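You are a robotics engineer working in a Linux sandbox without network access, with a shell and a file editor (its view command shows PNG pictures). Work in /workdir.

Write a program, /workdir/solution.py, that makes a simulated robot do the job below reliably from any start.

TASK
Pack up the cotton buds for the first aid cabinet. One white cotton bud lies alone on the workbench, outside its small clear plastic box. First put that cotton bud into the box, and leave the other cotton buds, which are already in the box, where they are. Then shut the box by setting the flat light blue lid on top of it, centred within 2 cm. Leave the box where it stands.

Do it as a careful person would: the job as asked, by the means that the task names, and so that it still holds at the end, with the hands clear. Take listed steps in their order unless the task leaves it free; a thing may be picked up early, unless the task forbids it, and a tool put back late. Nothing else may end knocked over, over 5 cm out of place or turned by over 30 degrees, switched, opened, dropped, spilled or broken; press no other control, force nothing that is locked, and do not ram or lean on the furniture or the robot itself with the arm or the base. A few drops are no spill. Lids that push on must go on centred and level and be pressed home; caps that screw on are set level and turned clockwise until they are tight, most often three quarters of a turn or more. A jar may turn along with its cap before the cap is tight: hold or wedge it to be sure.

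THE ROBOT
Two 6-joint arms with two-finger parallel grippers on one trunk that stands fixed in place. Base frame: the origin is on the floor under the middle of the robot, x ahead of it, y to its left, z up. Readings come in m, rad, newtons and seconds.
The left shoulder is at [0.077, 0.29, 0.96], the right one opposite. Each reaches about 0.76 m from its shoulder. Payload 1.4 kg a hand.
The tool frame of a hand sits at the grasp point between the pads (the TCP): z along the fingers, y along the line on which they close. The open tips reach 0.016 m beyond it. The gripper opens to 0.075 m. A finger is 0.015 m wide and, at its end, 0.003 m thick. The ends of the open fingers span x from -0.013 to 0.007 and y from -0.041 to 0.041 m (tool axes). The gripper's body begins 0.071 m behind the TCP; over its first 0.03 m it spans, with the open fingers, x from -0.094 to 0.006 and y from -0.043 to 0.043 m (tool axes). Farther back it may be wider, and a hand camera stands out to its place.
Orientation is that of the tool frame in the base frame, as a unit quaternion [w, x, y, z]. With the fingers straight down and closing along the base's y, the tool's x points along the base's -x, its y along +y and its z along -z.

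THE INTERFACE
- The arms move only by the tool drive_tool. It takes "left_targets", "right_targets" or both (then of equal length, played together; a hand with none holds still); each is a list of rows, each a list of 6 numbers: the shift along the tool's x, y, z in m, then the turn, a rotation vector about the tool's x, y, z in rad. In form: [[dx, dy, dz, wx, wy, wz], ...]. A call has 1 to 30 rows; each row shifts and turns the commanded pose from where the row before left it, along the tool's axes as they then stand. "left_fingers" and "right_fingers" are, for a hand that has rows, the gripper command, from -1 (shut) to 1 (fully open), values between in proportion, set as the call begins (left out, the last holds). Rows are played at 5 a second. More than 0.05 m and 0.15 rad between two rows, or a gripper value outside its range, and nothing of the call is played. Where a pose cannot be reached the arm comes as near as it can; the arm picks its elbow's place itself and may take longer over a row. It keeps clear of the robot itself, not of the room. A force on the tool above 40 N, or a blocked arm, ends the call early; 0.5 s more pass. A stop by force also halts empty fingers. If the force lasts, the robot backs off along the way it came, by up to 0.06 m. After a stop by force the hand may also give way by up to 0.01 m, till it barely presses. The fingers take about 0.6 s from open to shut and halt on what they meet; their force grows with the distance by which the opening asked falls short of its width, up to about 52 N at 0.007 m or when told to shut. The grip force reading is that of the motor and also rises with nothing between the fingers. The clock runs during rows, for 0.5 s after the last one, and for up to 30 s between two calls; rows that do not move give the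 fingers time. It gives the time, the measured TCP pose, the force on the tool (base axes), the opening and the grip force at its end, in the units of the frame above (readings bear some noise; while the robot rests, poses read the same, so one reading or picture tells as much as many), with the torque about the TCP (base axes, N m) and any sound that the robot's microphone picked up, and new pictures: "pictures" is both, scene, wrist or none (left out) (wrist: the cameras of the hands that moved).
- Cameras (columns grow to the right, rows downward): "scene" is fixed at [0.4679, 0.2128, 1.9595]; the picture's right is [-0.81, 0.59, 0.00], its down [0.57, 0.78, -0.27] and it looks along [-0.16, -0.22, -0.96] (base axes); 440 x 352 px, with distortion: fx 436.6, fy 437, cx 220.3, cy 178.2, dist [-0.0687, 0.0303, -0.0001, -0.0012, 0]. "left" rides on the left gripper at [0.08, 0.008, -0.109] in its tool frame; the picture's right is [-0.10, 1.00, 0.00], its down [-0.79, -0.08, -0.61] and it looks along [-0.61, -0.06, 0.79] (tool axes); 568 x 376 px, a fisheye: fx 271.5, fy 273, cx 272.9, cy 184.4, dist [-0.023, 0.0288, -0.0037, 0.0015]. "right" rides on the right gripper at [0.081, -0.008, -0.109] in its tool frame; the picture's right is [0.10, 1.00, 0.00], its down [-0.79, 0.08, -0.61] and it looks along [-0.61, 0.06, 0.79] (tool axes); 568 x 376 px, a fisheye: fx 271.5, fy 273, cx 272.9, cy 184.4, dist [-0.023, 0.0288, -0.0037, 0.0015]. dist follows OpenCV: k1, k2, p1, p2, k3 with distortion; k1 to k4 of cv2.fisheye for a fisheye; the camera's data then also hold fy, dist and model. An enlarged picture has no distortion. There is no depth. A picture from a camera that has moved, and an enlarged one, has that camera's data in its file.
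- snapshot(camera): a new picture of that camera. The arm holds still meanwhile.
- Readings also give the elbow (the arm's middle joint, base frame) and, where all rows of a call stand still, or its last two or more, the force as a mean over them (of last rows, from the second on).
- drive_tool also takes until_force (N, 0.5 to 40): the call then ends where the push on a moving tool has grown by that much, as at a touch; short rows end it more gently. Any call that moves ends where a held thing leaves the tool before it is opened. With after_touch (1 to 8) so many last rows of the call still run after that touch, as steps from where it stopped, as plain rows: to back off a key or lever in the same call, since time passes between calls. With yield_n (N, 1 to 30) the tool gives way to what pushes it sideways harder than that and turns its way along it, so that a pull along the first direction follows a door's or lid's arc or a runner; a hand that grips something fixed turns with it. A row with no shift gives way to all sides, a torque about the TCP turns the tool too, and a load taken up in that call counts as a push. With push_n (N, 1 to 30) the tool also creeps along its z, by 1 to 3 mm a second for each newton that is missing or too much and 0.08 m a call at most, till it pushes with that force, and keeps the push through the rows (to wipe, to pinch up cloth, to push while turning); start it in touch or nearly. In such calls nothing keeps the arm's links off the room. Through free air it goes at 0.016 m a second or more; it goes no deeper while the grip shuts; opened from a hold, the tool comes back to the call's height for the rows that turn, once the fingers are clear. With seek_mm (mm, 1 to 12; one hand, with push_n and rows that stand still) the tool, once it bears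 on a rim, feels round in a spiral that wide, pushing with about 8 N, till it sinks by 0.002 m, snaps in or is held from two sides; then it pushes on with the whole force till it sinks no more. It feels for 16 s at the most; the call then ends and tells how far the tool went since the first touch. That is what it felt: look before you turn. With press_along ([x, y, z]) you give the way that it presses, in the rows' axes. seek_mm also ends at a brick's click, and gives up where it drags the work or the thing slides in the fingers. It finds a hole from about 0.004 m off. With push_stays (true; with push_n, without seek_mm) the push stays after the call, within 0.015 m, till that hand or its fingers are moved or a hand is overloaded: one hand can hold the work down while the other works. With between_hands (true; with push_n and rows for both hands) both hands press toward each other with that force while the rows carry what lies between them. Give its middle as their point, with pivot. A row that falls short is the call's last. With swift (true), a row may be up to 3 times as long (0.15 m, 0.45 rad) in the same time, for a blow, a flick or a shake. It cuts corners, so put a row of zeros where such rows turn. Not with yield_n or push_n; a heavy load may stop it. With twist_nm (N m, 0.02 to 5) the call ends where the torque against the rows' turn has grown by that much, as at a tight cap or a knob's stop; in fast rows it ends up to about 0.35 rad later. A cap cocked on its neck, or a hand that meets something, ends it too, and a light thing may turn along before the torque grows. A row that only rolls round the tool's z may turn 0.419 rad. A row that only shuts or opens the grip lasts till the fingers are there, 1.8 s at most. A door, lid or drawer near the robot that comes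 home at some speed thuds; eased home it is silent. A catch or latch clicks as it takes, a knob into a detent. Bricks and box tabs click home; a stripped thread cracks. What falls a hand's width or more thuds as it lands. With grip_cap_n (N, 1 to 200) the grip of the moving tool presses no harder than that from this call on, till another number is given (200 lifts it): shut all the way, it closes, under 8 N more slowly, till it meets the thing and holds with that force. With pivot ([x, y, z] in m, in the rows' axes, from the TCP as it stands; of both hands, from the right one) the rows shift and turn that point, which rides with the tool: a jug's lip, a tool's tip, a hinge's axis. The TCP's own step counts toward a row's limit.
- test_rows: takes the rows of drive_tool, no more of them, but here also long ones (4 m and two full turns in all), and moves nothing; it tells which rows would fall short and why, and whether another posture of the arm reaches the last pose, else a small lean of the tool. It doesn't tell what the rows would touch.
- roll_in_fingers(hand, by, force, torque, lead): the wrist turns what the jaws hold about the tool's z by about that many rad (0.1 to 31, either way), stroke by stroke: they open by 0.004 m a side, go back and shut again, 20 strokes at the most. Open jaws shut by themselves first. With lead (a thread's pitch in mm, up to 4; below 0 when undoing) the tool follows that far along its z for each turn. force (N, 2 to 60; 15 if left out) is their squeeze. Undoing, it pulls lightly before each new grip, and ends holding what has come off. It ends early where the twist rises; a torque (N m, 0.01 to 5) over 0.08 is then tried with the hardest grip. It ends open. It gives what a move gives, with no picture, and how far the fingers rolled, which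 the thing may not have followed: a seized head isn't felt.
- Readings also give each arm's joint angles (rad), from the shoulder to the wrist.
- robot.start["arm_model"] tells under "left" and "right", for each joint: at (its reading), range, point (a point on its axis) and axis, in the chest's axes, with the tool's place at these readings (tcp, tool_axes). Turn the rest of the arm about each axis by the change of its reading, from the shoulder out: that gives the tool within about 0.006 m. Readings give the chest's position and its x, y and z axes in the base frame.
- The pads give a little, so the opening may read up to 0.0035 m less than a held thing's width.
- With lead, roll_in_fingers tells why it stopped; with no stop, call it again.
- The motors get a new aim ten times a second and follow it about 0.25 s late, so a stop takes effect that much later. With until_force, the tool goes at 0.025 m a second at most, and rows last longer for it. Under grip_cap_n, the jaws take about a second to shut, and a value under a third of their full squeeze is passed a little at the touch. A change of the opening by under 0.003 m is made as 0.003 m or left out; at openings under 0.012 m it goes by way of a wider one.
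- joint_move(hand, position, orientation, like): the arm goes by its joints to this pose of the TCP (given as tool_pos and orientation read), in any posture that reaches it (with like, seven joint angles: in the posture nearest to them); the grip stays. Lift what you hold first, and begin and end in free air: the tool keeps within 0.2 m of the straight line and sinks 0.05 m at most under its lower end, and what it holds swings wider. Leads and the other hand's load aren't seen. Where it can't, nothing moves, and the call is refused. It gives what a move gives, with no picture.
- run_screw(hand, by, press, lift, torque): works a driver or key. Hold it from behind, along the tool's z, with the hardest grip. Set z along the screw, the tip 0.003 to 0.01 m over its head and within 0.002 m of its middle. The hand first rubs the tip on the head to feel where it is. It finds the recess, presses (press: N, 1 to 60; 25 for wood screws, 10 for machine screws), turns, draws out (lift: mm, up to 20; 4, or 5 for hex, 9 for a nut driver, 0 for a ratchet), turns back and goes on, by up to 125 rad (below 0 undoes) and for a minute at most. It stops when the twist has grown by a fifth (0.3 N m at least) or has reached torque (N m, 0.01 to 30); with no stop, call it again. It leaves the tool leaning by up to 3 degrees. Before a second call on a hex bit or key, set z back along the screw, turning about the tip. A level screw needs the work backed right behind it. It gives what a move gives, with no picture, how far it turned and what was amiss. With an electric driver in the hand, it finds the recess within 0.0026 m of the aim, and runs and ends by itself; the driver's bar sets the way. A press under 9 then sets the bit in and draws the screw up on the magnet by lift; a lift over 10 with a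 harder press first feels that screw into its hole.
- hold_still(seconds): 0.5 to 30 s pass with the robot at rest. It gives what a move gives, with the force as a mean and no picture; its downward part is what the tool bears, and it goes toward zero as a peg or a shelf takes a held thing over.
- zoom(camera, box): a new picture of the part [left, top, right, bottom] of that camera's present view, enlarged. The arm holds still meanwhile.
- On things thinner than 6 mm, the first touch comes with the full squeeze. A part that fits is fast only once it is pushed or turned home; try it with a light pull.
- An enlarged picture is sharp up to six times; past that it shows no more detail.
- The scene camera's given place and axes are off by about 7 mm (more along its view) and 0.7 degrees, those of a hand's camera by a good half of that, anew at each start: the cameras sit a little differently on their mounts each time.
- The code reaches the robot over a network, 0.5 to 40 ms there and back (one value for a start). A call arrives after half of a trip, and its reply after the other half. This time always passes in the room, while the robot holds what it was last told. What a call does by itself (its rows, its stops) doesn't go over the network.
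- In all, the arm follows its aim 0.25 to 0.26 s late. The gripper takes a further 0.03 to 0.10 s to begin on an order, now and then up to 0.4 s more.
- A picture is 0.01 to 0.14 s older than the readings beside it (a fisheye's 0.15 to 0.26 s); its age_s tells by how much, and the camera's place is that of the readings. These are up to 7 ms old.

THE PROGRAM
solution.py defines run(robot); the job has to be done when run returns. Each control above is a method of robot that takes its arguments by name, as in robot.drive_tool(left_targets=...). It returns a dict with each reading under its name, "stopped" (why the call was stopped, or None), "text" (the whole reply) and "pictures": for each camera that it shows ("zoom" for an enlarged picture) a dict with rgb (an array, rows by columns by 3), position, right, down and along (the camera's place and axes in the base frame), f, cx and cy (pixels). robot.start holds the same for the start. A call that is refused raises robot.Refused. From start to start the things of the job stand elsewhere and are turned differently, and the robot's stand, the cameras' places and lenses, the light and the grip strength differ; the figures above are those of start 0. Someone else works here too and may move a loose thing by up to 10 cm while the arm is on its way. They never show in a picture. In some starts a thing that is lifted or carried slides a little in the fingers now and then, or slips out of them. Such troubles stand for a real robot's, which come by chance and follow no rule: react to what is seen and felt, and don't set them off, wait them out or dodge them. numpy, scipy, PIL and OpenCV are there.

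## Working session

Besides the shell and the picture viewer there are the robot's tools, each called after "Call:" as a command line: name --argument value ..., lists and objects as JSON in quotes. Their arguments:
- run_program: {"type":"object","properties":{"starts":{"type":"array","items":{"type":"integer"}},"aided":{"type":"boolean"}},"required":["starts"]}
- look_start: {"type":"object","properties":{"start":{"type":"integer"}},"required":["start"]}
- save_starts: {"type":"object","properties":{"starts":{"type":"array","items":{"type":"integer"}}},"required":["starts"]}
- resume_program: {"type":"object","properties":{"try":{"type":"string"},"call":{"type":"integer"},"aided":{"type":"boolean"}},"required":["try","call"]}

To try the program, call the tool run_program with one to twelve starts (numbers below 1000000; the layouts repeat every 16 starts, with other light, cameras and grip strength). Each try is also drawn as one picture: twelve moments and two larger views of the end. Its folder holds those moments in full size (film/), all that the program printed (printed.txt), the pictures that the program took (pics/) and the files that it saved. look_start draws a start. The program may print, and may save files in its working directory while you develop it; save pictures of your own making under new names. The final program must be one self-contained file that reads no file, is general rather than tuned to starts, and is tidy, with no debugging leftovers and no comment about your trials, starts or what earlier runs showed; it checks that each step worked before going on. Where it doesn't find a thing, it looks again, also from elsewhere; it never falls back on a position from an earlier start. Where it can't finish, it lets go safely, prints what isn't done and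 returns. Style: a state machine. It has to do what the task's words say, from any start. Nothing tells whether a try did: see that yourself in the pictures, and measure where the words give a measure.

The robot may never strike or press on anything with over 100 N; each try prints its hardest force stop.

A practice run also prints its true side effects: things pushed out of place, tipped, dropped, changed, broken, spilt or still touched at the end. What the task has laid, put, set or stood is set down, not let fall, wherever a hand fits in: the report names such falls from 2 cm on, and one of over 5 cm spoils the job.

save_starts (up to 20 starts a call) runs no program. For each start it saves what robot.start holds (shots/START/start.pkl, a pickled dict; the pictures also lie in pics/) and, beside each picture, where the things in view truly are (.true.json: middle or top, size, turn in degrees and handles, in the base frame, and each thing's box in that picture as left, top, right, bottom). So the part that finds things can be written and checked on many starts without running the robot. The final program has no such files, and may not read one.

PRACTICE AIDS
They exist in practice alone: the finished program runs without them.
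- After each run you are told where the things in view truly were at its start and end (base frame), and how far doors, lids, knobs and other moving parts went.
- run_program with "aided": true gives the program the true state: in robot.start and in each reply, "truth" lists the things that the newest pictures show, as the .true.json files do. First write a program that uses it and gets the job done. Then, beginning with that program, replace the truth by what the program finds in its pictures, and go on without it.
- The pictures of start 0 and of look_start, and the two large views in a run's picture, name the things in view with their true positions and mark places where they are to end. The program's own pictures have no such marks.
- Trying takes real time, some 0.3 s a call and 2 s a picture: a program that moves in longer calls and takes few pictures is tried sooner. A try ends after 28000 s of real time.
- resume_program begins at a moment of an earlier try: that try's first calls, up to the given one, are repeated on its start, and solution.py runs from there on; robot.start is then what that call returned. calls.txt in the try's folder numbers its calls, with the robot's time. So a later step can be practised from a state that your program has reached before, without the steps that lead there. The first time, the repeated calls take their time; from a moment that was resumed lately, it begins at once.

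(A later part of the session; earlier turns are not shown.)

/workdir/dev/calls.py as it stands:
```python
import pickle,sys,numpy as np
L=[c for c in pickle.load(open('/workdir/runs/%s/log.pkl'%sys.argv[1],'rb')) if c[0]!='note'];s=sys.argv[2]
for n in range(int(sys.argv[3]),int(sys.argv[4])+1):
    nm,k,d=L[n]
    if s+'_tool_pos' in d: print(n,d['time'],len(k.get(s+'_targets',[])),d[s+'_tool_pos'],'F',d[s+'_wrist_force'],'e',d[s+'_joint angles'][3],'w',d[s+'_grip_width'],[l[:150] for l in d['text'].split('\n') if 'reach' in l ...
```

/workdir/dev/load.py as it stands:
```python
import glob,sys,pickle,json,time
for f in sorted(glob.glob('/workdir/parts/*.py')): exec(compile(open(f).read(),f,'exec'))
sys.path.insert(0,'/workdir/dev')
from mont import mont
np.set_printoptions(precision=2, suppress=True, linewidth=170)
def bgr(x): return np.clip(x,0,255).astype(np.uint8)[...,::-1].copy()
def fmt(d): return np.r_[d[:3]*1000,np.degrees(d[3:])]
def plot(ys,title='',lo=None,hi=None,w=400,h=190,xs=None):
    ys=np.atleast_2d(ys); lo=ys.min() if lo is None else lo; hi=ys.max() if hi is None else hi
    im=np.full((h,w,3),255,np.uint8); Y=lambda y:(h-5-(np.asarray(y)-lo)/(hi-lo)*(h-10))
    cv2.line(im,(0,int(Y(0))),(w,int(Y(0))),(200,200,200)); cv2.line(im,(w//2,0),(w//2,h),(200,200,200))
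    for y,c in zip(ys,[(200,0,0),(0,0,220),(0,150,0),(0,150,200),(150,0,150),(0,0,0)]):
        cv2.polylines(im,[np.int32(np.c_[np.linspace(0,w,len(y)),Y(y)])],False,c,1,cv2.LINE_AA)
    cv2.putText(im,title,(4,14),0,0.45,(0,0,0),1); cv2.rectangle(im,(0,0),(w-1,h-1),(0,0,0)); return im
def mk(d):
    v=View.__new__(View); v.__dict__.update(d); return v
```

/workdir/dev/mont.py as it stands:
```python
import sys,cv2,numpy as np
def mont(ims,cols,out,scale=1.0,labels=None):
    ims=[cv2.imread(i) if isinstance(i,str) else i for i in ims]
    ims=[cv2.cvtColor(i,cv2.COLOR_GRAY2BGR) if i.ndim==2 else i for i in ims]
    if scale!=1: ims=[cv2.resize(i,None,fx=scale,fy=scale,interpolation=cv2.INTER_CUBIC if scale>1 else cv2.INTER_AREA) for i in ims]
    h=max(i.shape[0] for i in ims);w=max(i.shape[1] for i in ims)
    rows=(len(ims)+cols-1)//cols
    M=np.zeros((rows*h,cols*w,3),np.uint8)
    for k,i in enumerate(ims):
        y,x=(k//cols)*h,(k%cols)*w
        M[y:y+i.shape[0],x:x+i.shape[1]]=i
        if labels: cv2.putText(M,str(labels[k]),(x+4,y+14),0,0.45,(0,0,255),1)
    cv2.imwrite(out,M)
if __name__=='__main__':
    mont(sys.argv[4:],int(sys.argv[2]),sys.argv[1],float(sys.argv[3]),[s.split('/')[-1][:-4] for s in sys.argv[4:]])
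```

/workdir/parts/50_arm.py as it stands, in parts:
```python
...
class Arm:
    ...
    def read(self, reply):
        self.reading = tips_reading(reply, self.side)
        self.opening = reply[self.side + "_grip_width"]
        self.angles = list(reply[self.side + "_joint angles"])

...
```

```bash
cd /workdir && python dev/sum.py 032 && grep -n -A32 'clear_lid' runs/032_start3019/out.txt | cut -c1-190 | head -60
```

```text
032_start3021 196 171s S pb lb S pl c h d lo ce r S end | look>=0.69 lidmin 0.63 box []
     grip left yaw -60 -> -90 lean 35 slide 0 | grip left yaw -0 -> -90 lean 35 slide 16 | glides 16 med err [0.6 0.6 0.7]
     draws ['[-4. 3. 39.]', '[-5. 3. 30.]', '[ 0. 0. 30.]', '[ 1. -1. 20.]']
032_start3019 278 329s S pb REC S pb lb S pl CLEAR S pl c h d lo ce r S end | look>=0.41 lidmin 0.37 box []
     grip left yaw -60 -> -90 lean 35 slide 0 | grip left yaw -85 -> -90 lean 35 slide 0 | grip right yaw 0 -> 0 lean 35 slide 0 | grip left yaw -2 -> -90 lean 35 slide -32 | glides 24 med err [0.6 0.5 0.8]
     [23 20s] TROUBLE the cotton bud is no longer where it was
     draws ['[ 2. 1. 36.]', '[ 5. 4. 39.]', '[ 5. 3. 30.]', '[ 0. -1. 29.]', '[ 0. -1. 21.]']
69:[138 150s] == clear_lid
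70-[138 150s]   shift [-70.  60.   0.   0.   0.   0.]
71-[138 150s]   grip right yaw 0 -> 0 lean 35 slide 0 cpu 0.6
72-[138 150s]   way [30. 60.  0.  0.  0.  0.]
73-[142 162s]   tips [-1.2   3.29 -3.01 -0.    0.    0.  ]
74-[144 162s]   look 0.70 off [-4.13 -3.36  0.56  1.27 -2.17 -2.48] d [-4.13 -3.36  0.56  1.27 -2.17 -2.48] z 93.6 w 0.0749
75-[144 162s]   lid [558.91  -9.72 783.9    0.03  -0.18  -0.19] d [-0.15 -0.38  0.06  0.03 -0.18  0.02] [1. 1. 1. 1.]
76-[147 166s]   look 0.75 off [-5.08 -1.51 -0.75  0.99 -2.26 -2.36] d [-0.95  1.85 -1.32 -0.28 -0.08  0.11] z 33.1 w 0.0
77-[147 166s]   lid [559.24  -9.65 783.7    0.    -0.16  -0.32] d [ 0.18 -0.31 -0.15  0.   -0.16 -0.11] [1. 1. 1. 1.]
78-[154 172s]   glide [  2.67  -2.49 -25.43   0.21   0.39   0.1 ] err [-0.37 -0.52  1.11 -0.24  0.34  0.01]
79-[155 178s] == survey
80-[156 180s]   way [0. 0. 0. 0. 0. 0.]
81-[160 186s]   lid [532.37  37.46 782.91   0.     0.    -1.76] d [-0.63 -3.54 -7.97  0.    0.   -1.76] [1. 1. 1. 1.]
82-[168 186s]   rim [ 0.6 -0.2 -0. ] [ 430.35 -139.26   90.37]
83-[168 186s]   h 0.7764816876605181 lid [532.37  37.46 782.91   0.     0.    -1.76] box [ 430.35 -139.26  776.48    0.      0.     90.37] row 42.2 boxed [21.3, 15.2, 9.2, 3.1, -2.9, -8.9, -
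84-[168 186s] == decide
85-[168 186s] == pick_lid
86-[168 186s]   grip left yaw -2 -> -90 lean 35 slide -32 cpu 2.0
87-[168 186s]   way [0. 0. 0. 0. 0. 0.]
88-[172 196s]   tips [ 2.93  3.03  3.42  0.08 -0.05  0.09]
89-[174 197s]   look 0.51 off [-0.53 -4.48 -2.64  3.1  -1.29 -2.22] d [-3.94  2.22  6.24  0.75  1.82 -0.67] z 89.4 w 0.0746
90-[174 197s]   lid [532.02  37.87 783.92  -0.2   -0.14  -1.9 ] d [-0.35  0.41  1.01 -0.2  -0.14 -0.14] [1. 1. 1. 1.]
91-[177 208s]   look 0.62 off [-2.02 -7.3  -3.23  3.55 -1.25 -2.09] d [-1.49 -2.82 -0.59  0.45  0.04  0.13] z 30.9 w 0.0746
92-[177 208s]   lid [532.09  37.74 783.92  -0.05  -0.2   -1.78] d [ 0.07 -0.13 -0.01  0.16 -0.06  0.12] [1. 1. 1. 1.]
93-[184 222s]   glide [  0.31   5.87 -16.77   0.19   0.06   0.08] err [-0.37  0.36 -1.14 -0.08  0.15 -0.04]
94-[186 223s]   look 0.61 off [-1.64 -6.97 -2.89  3.39 -1.35 -2.18] d [ 0.38  0.33  0.34 -0.16 -0.1  -0.09] z 13.1 w 0.0746
95-[186 223s]   lid [532.1   37.66 784.02  -0.14  -0.31  -1.94] d [ 0.01 -0.08  0.1  -0.09 -0.11 -0.17] [1. 1. 1. 1.]
96-[193 235s]   glide [  0.02  -0.78 -10.95   0.15  -0.17  -0.04] err [-0.29 -0.55 -0.05  0.1   0.05 -0.  ]
97-[196 239s]   look 0.67 off [-0.5  -5.62 -2.86  3.57 -1.34 -1.9 ] d [1.14 1.35 0.03 0.18 0.01 0.28] z 2.8 w 0.0593
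98-[196 239s]   lid [532.92  37.97 783.86   0.    -0.3   -1.9 ] d [-0.3  -0.45 -0.2  -0.04  0.01 -0.24] [0.87 1.   0.93 1.  ]
99-[196 239s]   lid-goal [-176.57  103.7   -15.82    0.24   -0.23   87.74]
100-[199 245s]   glide [ 0.    0.   37.23  0.    0.    0.  ] err [0.5  0.5  0.77 0.   0.   0.  ]
101-[201 245s]   look 0.61 off [-1.22 -5.94 -3.8   3.41 -1.28 -2.03] d [-0.72 -0.32 -0.94 -0.16  0.05 -0.14] z 39.7 w 0.0593
```

View /workdir/runs/032_start3019/film.png

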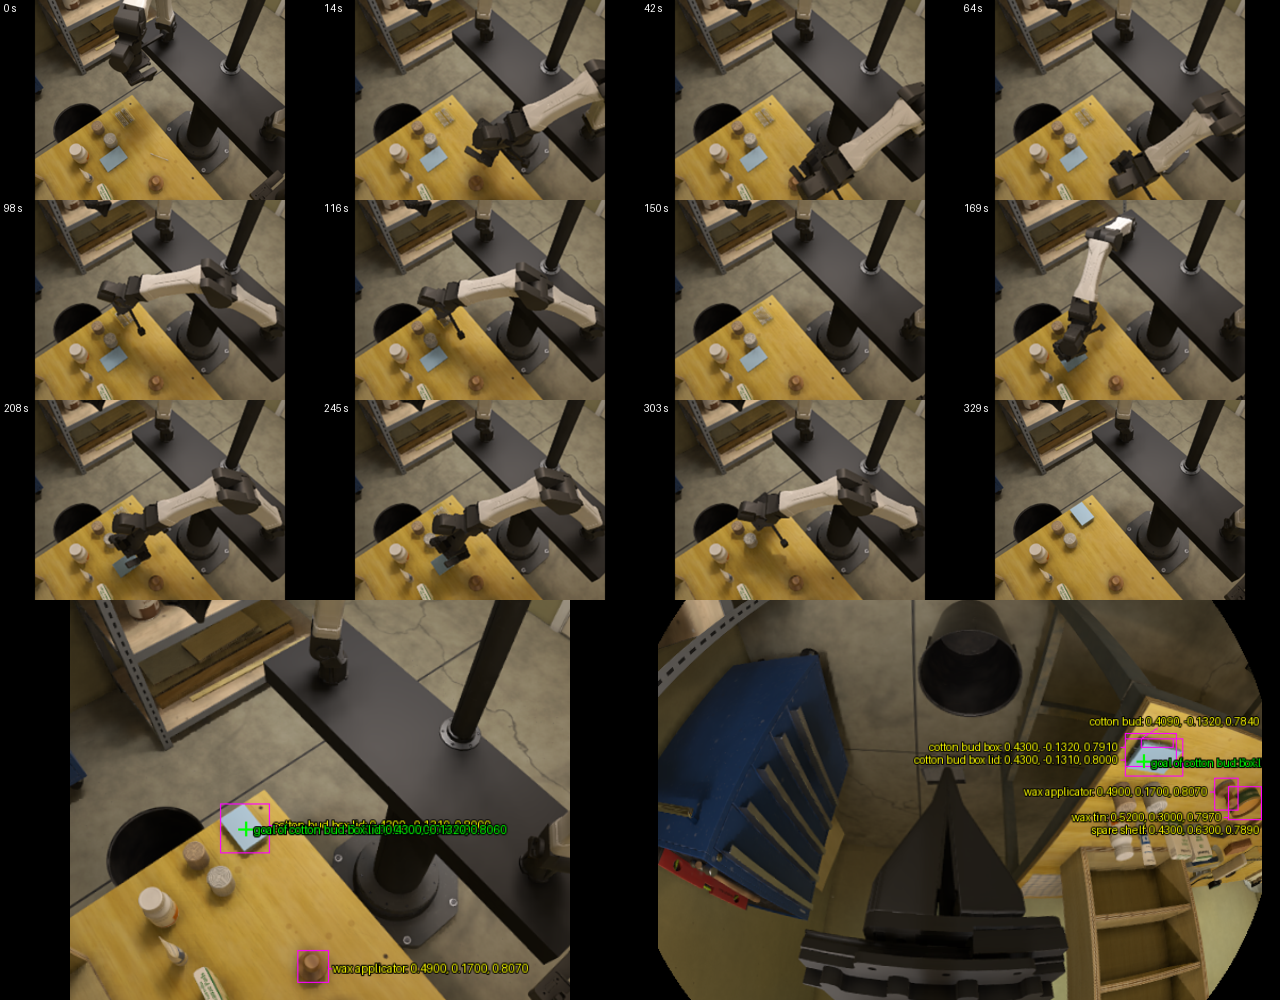

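```bash
cd /workdir && sed -n '1,68p;101,200p' runs/032_start3019/out.txt | grep -v ' look \| lid \[' | cut -c1-200; python dev/calls.py 032_start3019 right 147 157
```

```text
[0 0s] == survey
[14 5s]   rim [ 0.2  -0.2   0.34] [ 428.25 -128.54   90.13]
[14 5s] == decide
[14 5s] == pick_bud
[14 5s]   grip left yaw -60 -> -90 lean 35 slide 0 cpu 0.3
[14 5s]   way [0. 0. 0. 0. 0. 0.]
[18 14s]   tips [ 1.37  3.42  3.18 -0.   -0.    0.  ]
[20 15s]   white 0.85 2535 [ 1.37 -0.01 -0.06]
[23 20s]   white 0.13 2535 [ 8.74 -1.17 -2.03]
[23 20s] TROUBLE the cotton bud is no longer where it was
[23 20s] == recover
[23 20s] == survey
[24 29s]   way [0. 0. 0. 0. 0. 0.]
[36 33s]   rim [ 0.2  -0.2   0.34] [ 428.26 -128.54   90.13]
[36 33s] == decide
[36 33s] == pick_bud
[36 33s]   grip left yaw -85 -> -90 lean 35 slide 0 cpu 0.3
[36 33s]   way [0. 0. 0. 0. 0. 0.]
[40 42s]   tips [ 0.77  4.07  3.67 -0.05 -0.08  0.1 ]
[42 43s]   white 0.94 2535 [ 1.39  0.07 -0.01]
[45 53s]   white 0.95 2535 [ 0.19 -0.03 -0.12]
[52 63s]   glide [ -4.03  -2.11 -18.86   0.52   0.66  -0.28] err [ 1.42 -0.28  0.53 -0.09 -0.31  0.01]
[59 68s]   glide [ -1.42   0.28 -14.53   0.09   0.31  -0.01] err [-1.32  0.2   2.62  0.23  0.54  0.02]
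[61 69s]   white 0.95 960 [-2.28  0.84  0.68]
[65 82s]   glide [ 0.    0.   38.56  0.    0.    0.  ] err [ 0.65  0.3   0.84  0.   -0.16  0.05]
[67 83s]   white 0.96 960 [-0.18 -1.16 -0.77]
[67 83s] == carry_bud
[67 83s]   way [-30. 120.   0.   0.   0.   0.]
[70 94s]   white 0.87 960 [-5.4   0.76  1.47]
[71 98s] == lay_bud
[73 99s]   stands True
[80 105s]   glide [  3.86   0.84 -13.46   0.39   0.69  -0.13] err [-0.63 -0.37  1.56 -0.15 -0.1   0.13]
[82 106s]   white 0.73 960 [2.97 0.06 0.6 ]
[82 106s]   REL bud me [-3.94 -0.43 31.43] true [-4. -5. 29.] bias [0.06 4.57 2.43] tilt 1 box [0.43, -0.12, 0.791] -90.0 0
[89 111s]   glide [  0.71   0.42 -14.12  -0.08   0.24  -0.11] err [ 0.67 -1.34 -0.55 -0.35 -0.15  0.07]
[93 114s]   glide [-0.67  1.34  0.55  0.35  0.15 -0.07] err [ 1.3  -1.46  0.75 -0.43 -0.27 -0.07]
[97 117s]   glide [-1.3   1.46 -0.75  0.43  0.27  0.07] err [ 0.03 -0.49  0.44 -0.17 -0.02 -0.05]
[99 118s]   white 0.89 960 [-11.39   0.58  -0.92]
[99 118s]   REL bud me [-2.53 11.43 17.52] true [-3. -5. 14.] bias [ 0.47 16.43  3.52] tilt 16 box [0.43, -0.12, 0.791] -90.0 0
[106 123s]   glide [ -0.32 -11.43  -6.35   0.39   0.07   1.08] err [ 1.23 -1.38  4.85 -0.45 -0.28 -0.09]
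[110 126s]   glide [-1.23  1.38 -4.85  0.45  0.28  0.09] err [ 1.72 -0.53  4.24 -0.27 -0.26 -0.  ]
[114 129s]   glide [-1.72  0.53 -4.24  0.27  0.26  0.  ] err [ 1.87 -1.72  3.75 -0.6  -0.44 -0.05]
[118 132s]   glide [-1.87  1.72 -3.75  0.6   0.44  0.05] err [ 1.05 -1.05  2.84 -0.35 -0.34  0.02]
[122 135s]   glide [-1.05  1.05 -2.84  0.35  0.34 -0.02] err [ 0.49 -0.87  2.63 -0.02 -0.12  0.21]
[124 136s]   white 0.90 960 [ 2.7  -0.27 -0.66]
[124 136s]   REL bud me [-0.48 -1.8  14.15] true [-3. -4. 11.] bias [2.52 2.2  3.15] tilt 11 box [0.432, -0.131, 0.791] -89.0 0
[125 143s] == survey
[126 145s]   way [0. 0. 0. 0. 0. 0.]
[138 150s]   rim [ 0.4 -0.2 -0. ] [ 430.36 -139.32   90.37]
[138 150s] == decide
[138 150s] == pick_lid
[201 245s]   lid-goal [-176.68  103.48   21.14   -0.09   -0.21   87.37]
[201 245s] == carry_lid
[201 245s]   way [-60.  60.   0.   0.   0.   0.]
[204 258s]   lid-goal [-0.88  4.97 20.88  2.18 -1.42  1.37]
[204 258s]   REL lid me [ 4.96  0.92 40.48] true [ 5.  0. 40.] bias [-0.04  0.92  0.48] tilt 2 box [0.432, -0.131, 0.791] -89.0 0
[204 258s]   stands True
[204 258s] == hook_lid
[211 268s]   glide [-1.18  2.26 -3.23 -4.49 10.67 -1.58] err [ 0.    1.06 -1.64  0.33  0.16  0.14]
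[213 268s]   lid-goal [-1.9   2.07 16.72 -8.8  -6.02 -0.37]
[213 268s]   REL lid me [ 2.06  1.92 36.32] true [ 2.  1. 36.] bias [0.06 0.92 0.32] tilt 10 box [0.432, -0.131, 0.791] -89.0 0
[220 276s]   glide [ 2.01  1.81  3.27  0.32 -0.19  0.36] err [ 0.37 -0.32 -0.02  0.05 -0.07 -0.12]
[222 277s]   lid-goal [-4.58  5.12 19.58 -8.57 -5.62  0.06]
[222 277s]   REL lid me [ 5.09  4.62 39.18] true [ 5.  4. 39.] bias [0.09 0.62 0.18] tilt 10 box [0.432, -0.131, 0.791] -89.0 0
[229 285s]   glide [-0.84 -0.94 -9.3  -0.12  0.02 -0.05] err [-0.63  1.46 -1.59  0.2   0.26  0.12]
[233 288s]   glide [ 0.63 -1.46  1.59 -0.2  -0.26 -0.12] err [ 1.62 -0.37  0.72 -0.29 -0.28  0.07]
[237 291s]   glide [-1.62  0.37 -0.72  0.29  0.28 -0.07] err [ 0.64 -0.2   0.61 -0.03 -0.03  0.06]
[239 291s]   lid-goal [-3.34  5.55 11.11 -8.6  -5.79  0.24]
[239 291s]   REL lid me [ 5.53  3.37 30.71] true [ 5.  3. 30.] bias [0.53 0.37 0.71] tilt 10 box [0.432, -0.131, 0.791] -89.0 0
[239 291s] == draw_lid
[246 299s]   glide [-5.35 -3.9  -0.75  0.04 -0.02 -0.24] err [ 0.26 -0.7   0.55 -0.05 -0.04  0.09]
[248 300s]   lid-goal [-0.09  0.98 10.02 -8.51 -5.72  0.38]
[248 300s]   REL lid me [ 0.98  0.09 29.62] true [ 0. -1. 29.] bias [0.98 1.09 0.62] tilt 10 box [0.432, -0.131, 0.791] -89.0 0
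[248 300s] == lower_lid
[255 307s]   glide [-3.9  -3.38 -7.12  5.78 -8.48 -0.38] err [-0.16 -0.96  0.21  0.09 -0.11  0.1 ]
[257 308s]   lid-goal [ 4.92 -4.06  1.43  0.13  0.28  0.23]
[257 308s]   REL lid me [-4.03 -4.95 21.03] true [ 0. -1. 21.] bias [-4.03 -3.95  0.03] tilt 1 box [0.428, -0.135, 0.791] -90.0 0
[257 308s] == centre_lid
[262 315s]   glide [ 4.14  4.92 -1.07 -0.28  0.13 -0.23] err [ 0.4   1.61  0.09  0.03  0.04 -0.08]
[262 315s] == release_lid
[266 319s] == survey
[267 324s]   way [0. 0. 0. 0. 0. 0.]
[278 329s] == decide
[278 329s] == report
148 167.3 1 [0.5601, -0.0052, 0.8237] F [-1.6, -1.7, 0.6] e 0.902 w 0.0 []
149 168.0 1 [0.5616, -0.0056, 0.8204] F [1.3, 0.6, 0.9] e 0.904 w 0.0 []
150 168.7 1 [0.5609, -0.0072, 0.8154] F [4.0, 3.8, 2.6] e 0.927 w 0.0 []
151 169.4 1 [0.5609, -0.0069, 0.8119] F [-0.8, -0.3, 2.3] e 0.927 w 0.0 []
152 170.1 1 [0.5596, -0.0076, 0.804] F [-10.5, -6.7, 0.3] e 0.922 w 0.0 []
153 170.9 1 [0.5604, -0.0081, 0.8034] F [-7.8, -5.7, 1.2] e 0.918 w 0.0 []
154 171.6 1 [0.5619, -0.0081, 0.802] F [-7.0, -3.1, 1.0] e 0.911 w 0.0 []
155 177.5 27 [0.5265, 0.0517, 0.7999] F [4.9, 1.9, 4.1] e 1.075 w 0.0 []
156 180.0 10 [0.5039, 0.0519, 0.8493] F [4.9, 3.7, 0.3] e 1.127 w 0.0 []
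157 184.7 17 [0.27, -0.4697, 0.9859] F [-3.0, 2.0, -3.0] e 1.876 w 0.0 []
```

```bash
cd /workdir && cat dev/pic.py; python - <<'E'
import pickle,numpy as np
L=pickle.load(open('runs/032_start3019/log.pkl','rb'))
n=0
for name,kw,r in L:
    if name in('start','note'): continue
    n+=1
    if name=='snapshot' and 55<n<126:
        t=r['truth'];t=t if isinstance(t,list) else t['things']
        b=[x for x in t if x['name']=='cotton bud']
        b=max(b,key=lambda x:x['centre'][2]) if b else None
        print(n,b and (b['centre'],b['yaw'],b['tilt']), last['left_tool_pos'],last['left_grip_width'])
    if 'left_tool_pos' in r: last=r
E
sed -n '17,50p' runs/032_start3019/out.txt | cut -c1-170
```

```text
"""pic.py run call... : montage of the pictures at these calls"""
exec(open('dev/load.py').read())
L=[c for c in pickle.load(open('runs/'+sys.argv[1]+'/log.pkl','rb')) if c[0]!='note']
ims=[bgr(next(iter(L[int(n)][2]['pictures'].values()))['rgb']) for n in sys.argv[2:]]
mont(ims,2,'/tmp/a.png',1,sys.argv[2:])
61 ([0.439, -0.118, 0.784], -90.0, 0) [0.4389, 0.1672, 0.7987] 0.0164
67 ([0.444, 0.167, 0.822], -85.0, 0) [0.4428, 0.167, 0.838] 0.0016
70 ([0.382, -0.118, 0.82], -88.0, 3) [0.3771, -0.1188, 0.8422] 0.0013
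73 ([0.423, -0.126, 0.821], -90.0, 2) [0.4214, -0.1248, 0.8435] 0.0013
82 ([0.426, -0.125, 0.809], -90.0, 1) [0.4248, -0.1244, 0.8316] 0.0013
99 ([0.427, -0.125, 0.794], -90.0, 16) [0.4255, -0.1244, 0.8179] 0.0013
124 ([0.429, -0.135, 0.791], -88.0, 11) [0.4256, -0.1368, 0.8142] 0.0013
[24 29s]   way [0. 0. 0. 0. 0. 0.]
[28 33s]   lid [559.05  -9.36 783.8    0.     0.    -0.21] d [-0.95 -2.36 -7.08  0.    0.   -0.21] [1. 1. 1. 1.]
[36 33s]   rim [ 0.2  -0.2   0.34] [ 428.26 -128.54   90.13]
[36 33s]   h 0.7764816876605181 lid [559.05  -9.36 783.8    0.     0.    -0.21] box [ 428.26 -128.54  776.48    0.      0.     90.13] row 42.2 boxed [21.3, 15.2, 9.2, -2.
[36 33s] == decide
[36 33s] == pick_bud
[36 33s]   grip left yaw -85 -> -90 lean 35 slide 0 cpu 0.3
[36 33s]   way [0. 0. 0. 0. 0. 0.]
[40 42s]   tips [ 0.77  4.07  3.67 -0.05 -0.08  0.1 ]
[42 43s]   look 0.61 off [ 1.62 -6.34 -4.58  2.18 -1.62 -2.49] d [-0.89 -1.71 -0.17 -0.46  0.46 -0.67] z 84.7 w 0.0746
[42 43s]   white 0.94 2535 [ 1.39  0.07 -0.01]
[45 53s]   look 0.60 off [ 2.27 -6.08 -4.61  2.23 -1.78 -2.36] d [ 0.65  0.26 -0.03  0.05 -0.16  0.13] z 32.2 w 0.0164
[45 53s]   white 0.95 2535 [ 0.19 -0.03 -0.12]
[52 63s]   glide [ -4.03  -2.11 -18.86   0.52   0.66  -0.28] err [ 1.42 -0.28  0.53 -0.09 -0.31  0.01]
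[59 68s]   glide [ -1.42   0.28 -14.53   0.09   0.31  -0.01] err [-1.32  0.2   2.62  0.23  0.54  0.02]
[61 69s]   look 0.58 off [ 2.31 -6.17 -4.81  2.19 -1.76 -2.2 ] d [ 0.04 -0.09 -0.2  -0.04  0.02  0.16] z 1.6 w 0.0164
[61 69s]   white 0.95 960 [-2.28  0.84  0.68]
[65 82s]   glide [ 0.    0.   38.56  0.    0.    0.  ] err [ 0.65  0.3   0.84  0.   -0.16  0.05]
[67 83s]   look 0.59 off [ 1.38 -6.94 -5.42  2.21 -1.76 -2.33] d [-0.93 -0.77 -0.62  0.02  0.   -0.13] z 40.3 w 0.0016
[67 83s]   white 0.96 960 [-0.18 -1.16 -0.77]
[67 83s] == carry_bud
[67 83s]   way [-30. 120.   0.   0.   0.   0.]
[70 94s]   look 0.66 off [ 3.33 -6.65 -8.42  2.14 -3.31 -1.75] d [ 1.95  0.29 -2.99 -0.07 -1.56  0.58] z 41.6 w 0.0013
[70 94s]   white 0.87 960 [-5.4   0.76  1.47]
[71 98s] == lay_bud
[73 99s]   look 0.70 off [ 0.68 -8.92 -8.81  2.14 -3.3  -1.89] d [-2.65 -2.27 -0.39  0.    0.02 -0.14] z 42.5 w 0.0013
[73 99s]   stands True
[80 105s]   glide [  3.86   0.84 -13.46   0.39   0.69  -0.13] err [-0.63 -0.37  1.56 -0.15 -0.1   0.13]
[82 106s]   look 0.69 off [ 0.58 -9.   -8.94  2.27 -3.37 -2.02] d [-0.1  -0.08 -0.13  0.13 -0.08 -0.13] z 30.4 w 0.0013
[82 106s]   white 0.73 960 [2.97 0.06 0.6 ]
[82 106s]   REL bud me [-3.94 -0.43 31.43] true [-4. -5. 29.] bias [0.06 4.57 2.43] tilt 1 box [0.43, -0.12, 0.791] -90.0 0
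[89 111s]   glide [  0.71   0.42 -14.12  -0.08   0.24  -0.11] err [ 0.67 -1.34 -0.55 -0.35 -0.15  0.07]
[93 114s]   glide [-0.67  1.34  0.55  0.35  0.15 -0.07] err [ 1.3  -1.46  0.75 -0.43 -0.27 -0.07]
[97 117s]   glide [-1.3   1.46 -0.75  0.43  0.27  0.07] err [ 0.03 -0.49  0.44 -0.17 -0.02 -0.05]
```

```bash
cd /workdir && cat dev/load.py | head -40; cat > dev/t62.py <<'E'
exec(open('dev/load.py').read())
L=pickle.load(open('runs/'+sys.argv[1]+'/log.pkl','rb'))
n=0;ims=[];want=[int(a) for a in sys.argv[2:]]
for name,kw,r in L:
    if name in('start','note'): continue
    n+=1
    if n in want:
        rgb=next(iter(r['pictures'].values()))['rgb']
        ims.append(cv2.resize(bgr(rgb)[40:260,190:370],None,fx=3,fy=3,interpolation=cv2.INTER_CUBIC))
mont(ims,3,'/tmp/a.png',1,sys.argv[2:])
E
python dev/t62.py 032_start3019 61 67 70 73 82 99
```

```text
import glob,sys,pickle,json,time
for f in sorted(glob.glob('/workdir/parts/*.py')): exec(compile(open(f).read(),f,'exec'))
sys.path.insert(0,'/workdir/dev')
from mont import mont
np.set_printoptions(precision=2, suppress=True, linewidth=170)
def bgr(x): return np.clip(x,0,255).astype(np.uint8)[...,::-1].copy()
def fmt(d): return np.r_[d[:3]*1000,np.degrees(d[3:])]
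def plot(ys,title='',lo=None,hi=None,w=400,h=190,xs=None):
    ys=np.atleast_2d(ys); lo=ys.min() if lo is None else lo; hi=ys.max() if hi is None else hi
    im=np.full((h,w,3),255,np.uint8); Y=lambda y:(h-5-(np.asarray(y)-lo)/(hi-lo)*(h-10))
    cv2.line(im,(0,int(Y(0))),(w,int(Y(0))),(200,200,200)); cv2.line(im,(w//2,0),(w//2,h),(200,200,200))
    for y,c in zip(ys,[(200,0,0),(0,0,220),(0,150,0),(0,150,200),(150,0,150),(0,0,0)]):
        cv2.polylines(im,[np.int32(np.c_[np.linspace(0,w,len(y)),Y(y)])],False,c,1,cv2.LINE_AA)
    cv2.putText(im,title,(4,14),0,0.45,(0,0,0),1); cv2.rectangle(im,(0,0),(w-1,h-1),(0,0,0)); return im
def mk(d):
    v=View.__new__(View); v.__dict__.update(d); return v
```

View /tmp/a.png

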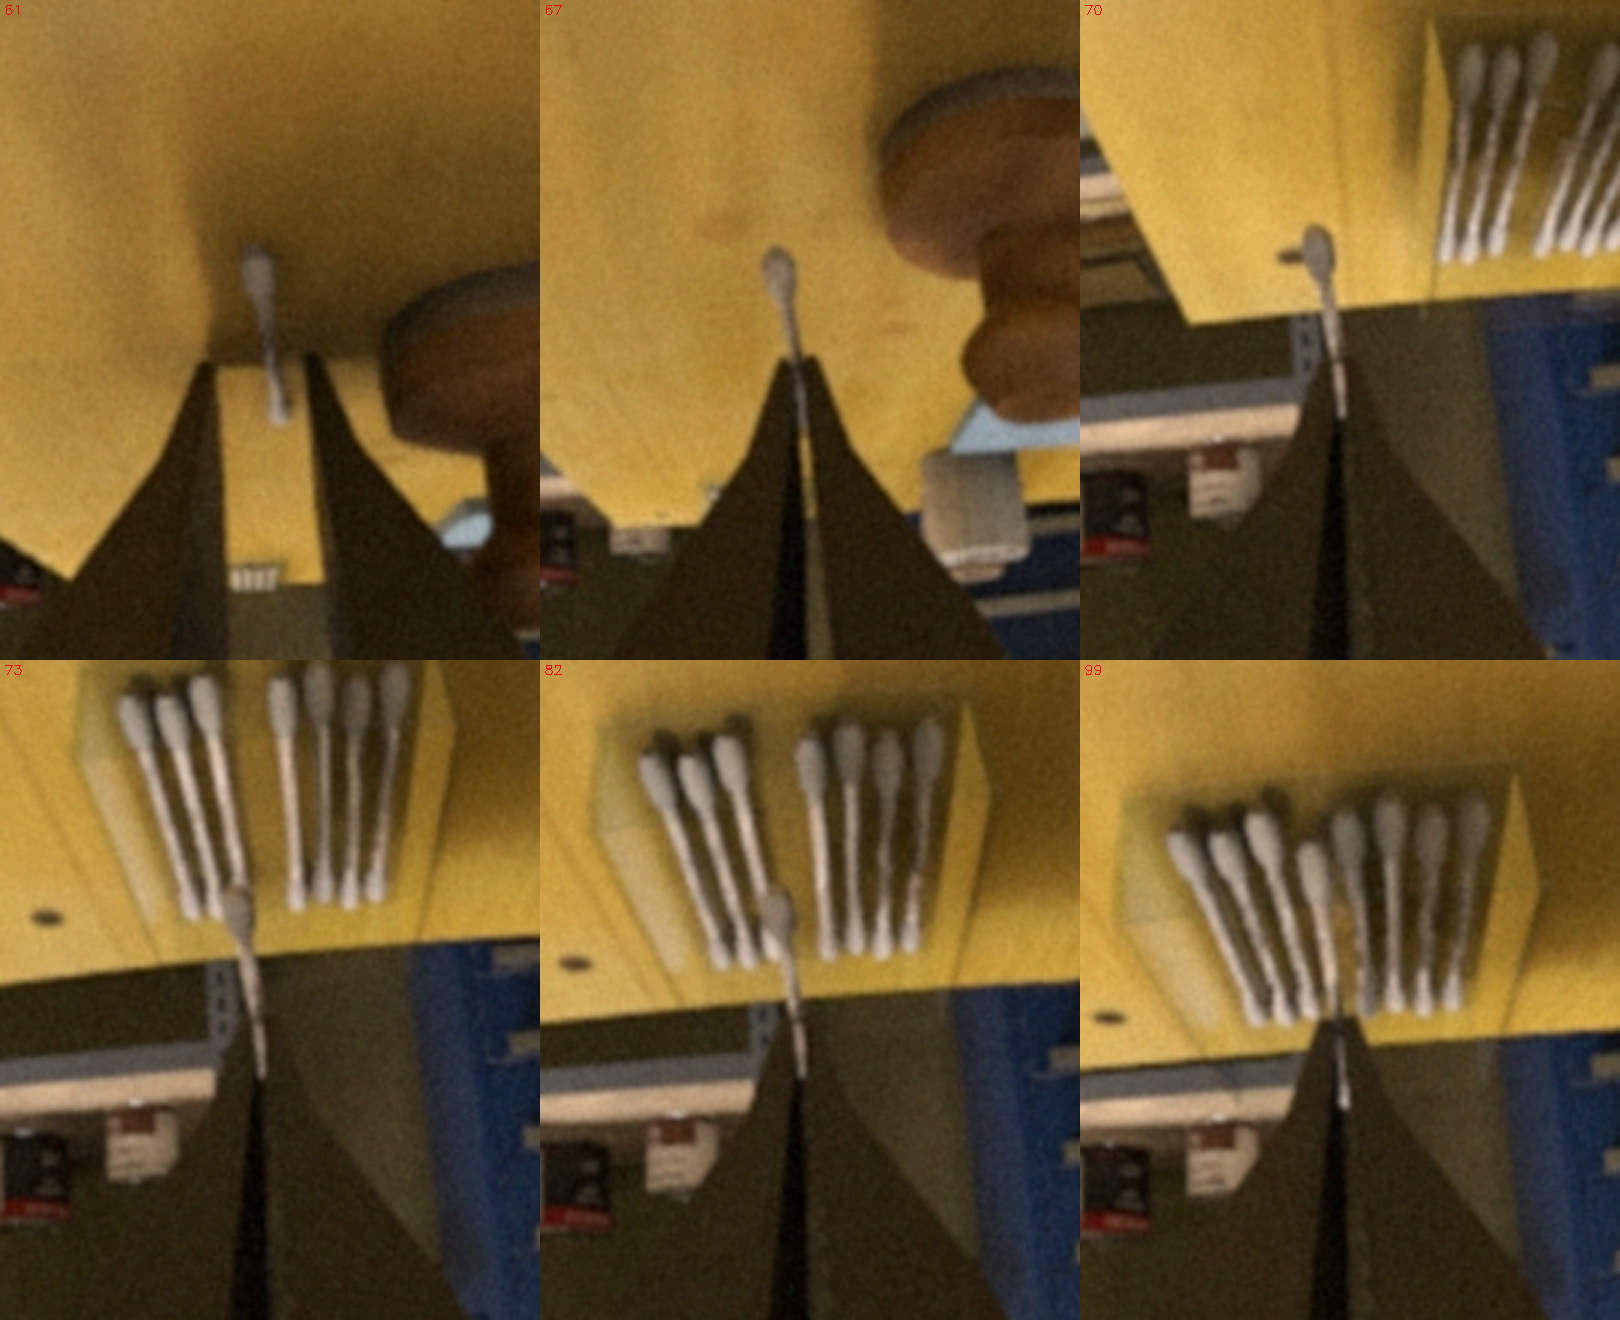

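```bash
cd /workdir && cat > dev/t63.py <<'E'
import glob,re,numpy as np,os
for d in sorted(glob.glob('runs/0[23]*')+glob.glob('runs/01[5-9]*')):
    if not os.path.exists(d+'/out.txt'): continue
    L=open(d+'/out.txt').read().splitlines()
    out=[];big=False;held=False;k=0
    for l in L:
        if '== pick_bud' in l: k=0;held=True
        if '== survey' in l: held=False
        if not held: continue
        m=re.search(r'white (\S+) (\d+) \[(.*)\]',l)
        if m and int(m[2])<2000:
            v=np.array(m[3].split(),float);k+=1
            if k>1:
                out.append('%s:%.1f'%(m[1],v[0])); big|=abs(v[0])>2.0
        m=re.search(r'REL bud.*bias \[(.*)\] tilt (\d+)',l)
        if m: out.append('('+re.sub(r'\s+',' ',str(np.array(m[1].split(),float)[1:].round(1)))+'t'+m[2]+')')
    if big: print(d[5:],' '.join(out))
E
python dev/t63.py | cut -c1-260
```

```text
016_start14 0.98:-4.6 0.61:-1.4 ([-0. 1.5]t0) 0.70:-0.8 ([-0. 1.1]t0) 0.94:-0.9 ([1.5 1.2]t0)
016_start7 0.98:-2.6 0.72:0.1 ([0.4 0.7]t1) 0.56:1.0 ([1.1 0.5]t1) 0.96:0.3 ([0.8 0.4]t1)
017_start12 0.96:0.8 0.80:2.4 0.76:-1.7 ([-2. -1.]t0) 0.55:0.3 ([-1.6 -0.9]t0) 0.81:-0.2 ([-1.1 -0.2]t0)
017_start15 0.95:0.1 0.95:-1.1 0.75:-1.1 ([0.8 0.5]t0) 0.95:-0.3 ([0. 0.1]t0) 0.96:-0.5 ([ 1.2 -0.1]t0) 0.52:9.9
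017_start7 0.98:-3.8 0.67:0.2 ([1.5 0.9]t1) 0.76:0.8 ([1.6 0.2]t1) 0.90:0.1 ([0.7 0.4]t0) 0.91:0.2 ([0.3 0.4]t1)
018_start1011 0.97:3.7 0.76:-0.1 ([-3.8 -4.4]t0) 0.65:1.5 ([-4.7 -4.5]t0) 0.93:0.2 ([-3.8 -4.4]t0)
018_start1012 0.98:-3.5 0.71:0.3 ([1.5 0.8]t1) 0.56:-0.2 ([0.8 0.8]t1) 0.53:-0.3 ([1.5 0.8]t1) 0.91:0.3 ([0.4 0.5]t1)
018_start1013 0.98:-2.1 0.49:-0.3 ([-0.9 0.3]t1) 0.95:0.2 ([-1.1 -0.4]t1) 0.95:-0.6 ([-0.9 -0.6]t1)
026_start1016 0.97:-2.0 0.75:0.5 ([0.3 0.1]t0) 0.91:-0.0 ([0.3 0.1]t0) 0.95:-0.3 ([0.7 0.2]t0)
026_start1021 0.97:0.3 0.78:-0.1 ([-1.3 -0.5]t0) 0.61:0.4 ([-1. -0.6]t0) 0.94:-0.2 ([-1. -0.5]t0) 0.81:2.2 0.64:-6.8 ([4.2 0.7]t1) 0.37:-1.8 ([3.9 0.3]t9) 0.61:-16.2 0.96:0.1 0.76:-3.4 ([0.4 2.3]t1) 0.71:-6.6 ([-0. 2.3]t1) 0.94:-3.1 ([-2.4 2.5]t1)
027_start1021 0.91:1.7 0.44:-9.5 0.65:-6.1 ([-3.2 1. ]t0) 0.63:-2.7 ([-2.3 0.5]t0) 0.77:-3.4 ([-3. 0.8]t0)
027_start3012 0.98:-0.8 0.75:-3.4 0.75:-2.2 ([0.7 2.6]t0) 0.85:-2.6 ([2.8 2.1]t1) 0.95:0.1 ([2.9 2.3]t1)
027_start3019 0.92:0.6 0.53:1.9 0.68:7.3 ([-2.9 -0.4]t0) 0.83:0.4 ([-3.1 -0.1]t0) 0.84:-1.3 ([-1.1 0.4]t1)
030_start3014 0.67:5.5 0.97:-0.1 0.92:-1.0 0.63:0.0 ([-1.1 0.1]t90) 0.94:-0.1 ([-0.6 0.6]t90) 0.88:-0.1 ([-0.5 0.3]t90)
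031_start3019 0.97:-0.4 0.89:-0.5 0.69:2.9 ([-2.5 -0.4]t1) 0.61:-0.2 ([-1.3 -0.6]t0) 0.74:1.2 ([-1.7 -0.8]t0)
031_start3035 0.95:2.0 0.89:0.5 0.68:-0.2 ([-1.5 -1.9]t0) 0.71:-0.2 ([-0.3 -1.4]t0) 0.93:0.5 ([-1.6 -1. ]t0)
032_start3019 0.96:-0.2 0.87:-5.4 0.73:3.0 ([4.6 2.4]t1) 0.89:-11.4 ([16.4 3.5]t16) 0.90:2.7 ([2.2 3.2]t11)
```

```bash
cd /workdir && cat > dev/t64.py <<'E'
import glob,re,numpy as np,os
for d in sorted(glob.glob('runs/02[6-9]*')+glob.glob('runs/03*')):
    if not os.path.exists(d+'/out.txt'): continue
    L=open(d+'/out.txt').read().splitlines()
    held=False
    for l in L:
        if '== pick_bud' in l: k=0;held=True;acc=0;first=None;done=False
        if '== survey' in l: held=False
        if not held: continue
        m=re.search(r'grip \w+ yaw (\S+) -> (\S+) lean (\d+)',l)
        if m: sign=np.sign(float(m[2]));lean=m[3]
        m=re.search(r'white (\S+) (\d+) \[(.*)\]',l)
        if m and int(m[2])<2000:
            v=np.array(m[3].split(),float);k+=1
            if k==1: first=v[0]
            elif float(m[1])>0.8: acc+=v[0]
        m=re.search(r'REL bud.*bias \[(.*)\] tilt (\d+)',l)
        if m and not done:
            b=np.array(m[1].split(),float);done=True
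            print('%-16s lean %s first %5.1f acc %5.1f | along bias now %5.1f  fixed-at-grip %5.1f  fixed-before %5.1f | z %5.1f'%(d[5:],lean,first,acc,b[1]*sign,b[1]*sign-acc,b[1]*sign-acc-first,b[2]))
E
python dev/t64.py
```

```text
026_start1016    lean 25 first  -1.3 acc  -2.0 | along bias now  -0.3  fixed-at-grip   1.7  fixed-before   3.0 | z   0.1
026_start1017    lean 30 first  -1.3 acc  -0.1 | along bias now  -0.0  fixed-at-grip   0.1  fixed-before   1.4 | z  -0.3
026_start1021    lean 25 first  -1.1 acc   0.3 | along bias now   1.3  fixed-at-grip   1.1  fixed-before   2.2 | z  -0.5
026_start1021    lean 35 first  -0.7 acc   2.2 | along bias now   4.2  fixed-at-grip   2.0  fixed-before   2.7 | z   0.7
026_start1021    lean 25 first  -1.4 acc   0.1 | along bias now   0.4  fixed-at-grip   0.3  fixed-before   1.7 | z   2.3
026_start1022    lean 25 first  -1.0 acc  -2.7 | along bias now  -0.8  fixed-at-grip   1.9  fixed-before   3.0 | z  -0.1
026_start3008    lean 30 first  -1.1 acc  -0.6 | along bias now   0.5  fixed-at-grip   1.1  fixed-before   2.2 | z  -0.4
026_start3011    lean 25 first  -1.2 acc  -0.3 | along bias now   0.1  fixed-at-grip   0.3  fixed-before   1.5 | z   1.1
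027_start1021    lean 35 first  -0.9 acc   1.7 | along bias now   3.2  fixed-at-grip   1.4  fixed-before   2.3 | z   0.9
027_start3009    lean 25 first  -1.3 acc  -1.5 | along bias now   0.1  fixed-at-grip   1.5  fixed-before   2.8 | z  -0.4
027_start3010    lean 35 first  -1.4 acc   0.9 | along bias now   0.9  fixed-at-grip   0.1  fixed-before   1.5 | z  -0.2
027_start3012    lean 25 first  -1.2 acc  -0.8 | along bias now  -0.7  fixed-at-grip   0.1  fixed-before   1.3 | z   2.6
027_start3013    lean 30 first  -2.5 acc  -0.7 | along bias now   0.0  fixed-at-grip   0.7  fixed-before   3.2 | z   0.5
027_start3014    lean 35 first  -1.8 acc   0.2 | along bias now   1.4  fixed-at-grip   1.2  fixed-before   2.9 | z  -0.1
027_start3015    lean 25 first  -1.2 acc  -1.4 | along bias now  -0.4  fixed-at-grip   0.9  fixed-before   2.2 | z   0.3
027_start3019    lean 35 first  -2.2 acc   0.6 | along bias now   2.9  fixed-at-grip   2.4  fixed-before   4.6 | z  -0.4
030_start3009    lean 25 first  -1.3 acc  -0.0 | along bias now   0.6  fixed-at-grip   0.7  fixed-before   2.0 | z  -0.1
030_start3012    lean 25 first  -1.3 acc  -0.6 | along bias now   0.3  fixed-at-grip   0.9  fixed-before   2.3 | z   0.1
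030_start3014    lean 25 first  -1.3 acc  -1.1 | along bias now  -1.1  fixed-at-grip  -0.0  fixed-before   1.2 | z   0.1
030_start3015    lean 30 first  -1.7 acc   0.4 | along bias now   0.3  fixed-at-grip  -0.1  fixed-before   1.5 | z  -0.1
031_start1019    lean 35 first  -2.0 acc  -0.8 | along bias now   2.4  fixed-at-grip   3.2  fixed-before   5.2 | z  -0.5
031_start3019    lean 35 first  -1.8 acc  -0.9 | along bias now   2.5  fixed-at-grip   3.4  fixed-before   5.2 | z  -0.4
031_start3021    lean 35 first  -2.3 acc   0.2 | along bias now   0.0  fixed-at-grip  -0.1  fixed-before   2.2 | z  -0.1
031_start3035    lean 35 first  -2.7 acc   2.5 | along bias now   1.5  fixed-at-grip  -1.0  fixed-before   1.7 | z  -1.9
031_start3037    lean 35 first  -2.0 acc  -0.4 | along bias now   1.0  fixed-at-grip   1.4  fixed-before   3.4 | z   0.1
031_start3051    lean 35 first  -1.6 acc  -0.6 | along bias now   0.4  fixed-at-grip   0.9  fixed-before   2.6 | z   0.0
032_start3019    lean 35 first  -2.3 acc  -5.6 | along bias now  -4.6  fixed-at-grip   1.0  fixed-before   3.3 | z   2.4
032_start3021    lean 35 first  -2.5 acc   0.4 | along bias now  -0.5  fixed-at-grip  -0.9  fixed-before   1.6 | z   0.2
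```

```bash
cd /workdir && python - <<'E'
import pickle,numpy as np
L=[c for c in pickle.load(open('runs/032_start3019/log.pkl','rb')) if c[0]!='note']
for n in (154,155,156):
    name,kw,r=L[n]
    rows=np.array(kw['right_targets']);print(n,{k:v for k,v in kw.items() if 'targets' not in k},len(rows),rows.sum(0).round(4))
    print(r['text'][:900])
E
```

```text
154 {} 1 [ 0.0007  0.      0.0032 -0.0029 -0.0035  0.0016]
time: 171.6
left_tool_pos: [0.2739, 0.4697, 1.0162]
left_orientation: [0.152, -0.001, 0.988, -0.001]
left_wrist_force: [-0.6, -0.7, -0.4]
left_moment: [0.0, -0.04, 0.04]
left_grip_width: 0.0153
left_grip_force: 0.1
left_joint angles: [-0.691, -0.077, 0.0, 1.742, 1.239, 1.375, -0.665]
left_elbow: [0.06, 0.3001, 1.223]
right_tool_pos: [0.5619, -0.0081, 0.802]
right_orientation: [0.279, -0.023, 0.96, -0.004]
right_wrist_force: [-7.0, -3.1, 1.0]
right_moment: [-0.06, 0.03, -0.02]
right_grip_width: 0.0
right_grip_force: 44.9
right_joint angles: [0.578, 1.096, 0.0, 0.911, 0.642, 1.864, 0.457]
right_elbow: [0.2741, -0.1609, 1.0808]
right joints allow a turn about the tool's z of: [1.571, -2.618]
chest position: [-0.0, 0.0, 0.9599]
chest axes: [[1.0, 0.0, 0.0], [0.0, 1.0, 0.0], [0.0, 0.0, 1.0]]
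155 {'push_n': 3, 'press_along': [0.5326178754476234, 0.0153518828922129, 0.8462165907410015]} 27 [ 0.0564  0.0631 -0.0366  0.     -0.      0.    ]
time: 177.5
left_tool_pos: [0.2739, 0.4697, 1.0162]
left_orientation: [0.152, -0.001, 0.988, -0.001]
left_wrist_force: [-0.9, -1.4, 0.0]
left_moment: [-0.01, -0.02, 0.02]
left_grip_width: 0.0153
left_grip_force: 0.1
left_joint angles: [-0.691, -0.077, 0.0, 1.74, 1.239, 1.375, -0.665]
left_elbow: [0.06, 0.3001, 1.223]
right_tool_pos: [0.5265, 0.0517, 0.7999]
right_orientation: [0.336, -0.001, 0.942, 0.008]
right_wrist_force: [4.9, 1.9, 4.1]
right_moment: [-0.04, -0.17, -0.07]
right_grip_width: 0.0
right_grip_force: 44.8
right_joint angles: [0.723, 1.037, 0.0, 1.075, 0.471, 1.99, 0.599]
right_elbow: [0.245, -0.1362, 1.0939]
right joints allow a turn about the tool's z of: [1.396, -2.793]
chest position: [-0.0001, 0.0, 0.9599]
chest axes: [[1.0, 0.0, 0.0001], [0.0, 1.0, 0.0], [-0.0001, 0.0, 1.0]]
156 {} 10 [-0.0616  0.0022 -0.0667 -0.0023 -0.1235  0.0478]
time: 180.0
left_tool_pos: [0.2739, 0.4697, 1.0162]
left_orientation: [0.152, -0.001, 0.988, -0.001]
left_wrist_force: [-0.2, -0.3, -0.5]
left_moment: [-0.02, -0.02, 0.05]
left_grip_width: 0.0153
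left_grip_force: 0.0
left_joint angles: [-0.691, -0.077, 0.0, 1.74, 1.239, 1.375, -0.665]
left_elbow: [0.06, 0.3001, 1.223]
right_tool_pos: [0.5039, 0.0519, 0.8493]
right_orientation: [0.333, -0.002, 0.943, 0.008]
right_wrist_force: [4.9, 3.7, 0.3]
right_moment: [0.06, -0.02, 0.02]
right_grip_width: 0.0
right_grip_force: 45.0
right_joint angles: [0.75, 0.901, 0.0, 1.127, 0.571, 2.0, 0.625]
right_elbow: [0.2259, -0.1451, 1.124]
right joints allow a turn about the tool's z of: [1.396, -2.793]
chest position: [-0.0, 0.0, 0.9599]
chest axes: [[1.0, 0.0, 0.0], [0.0, 1.0, 0.0], [0.0, 0.0, 1.0]]
```

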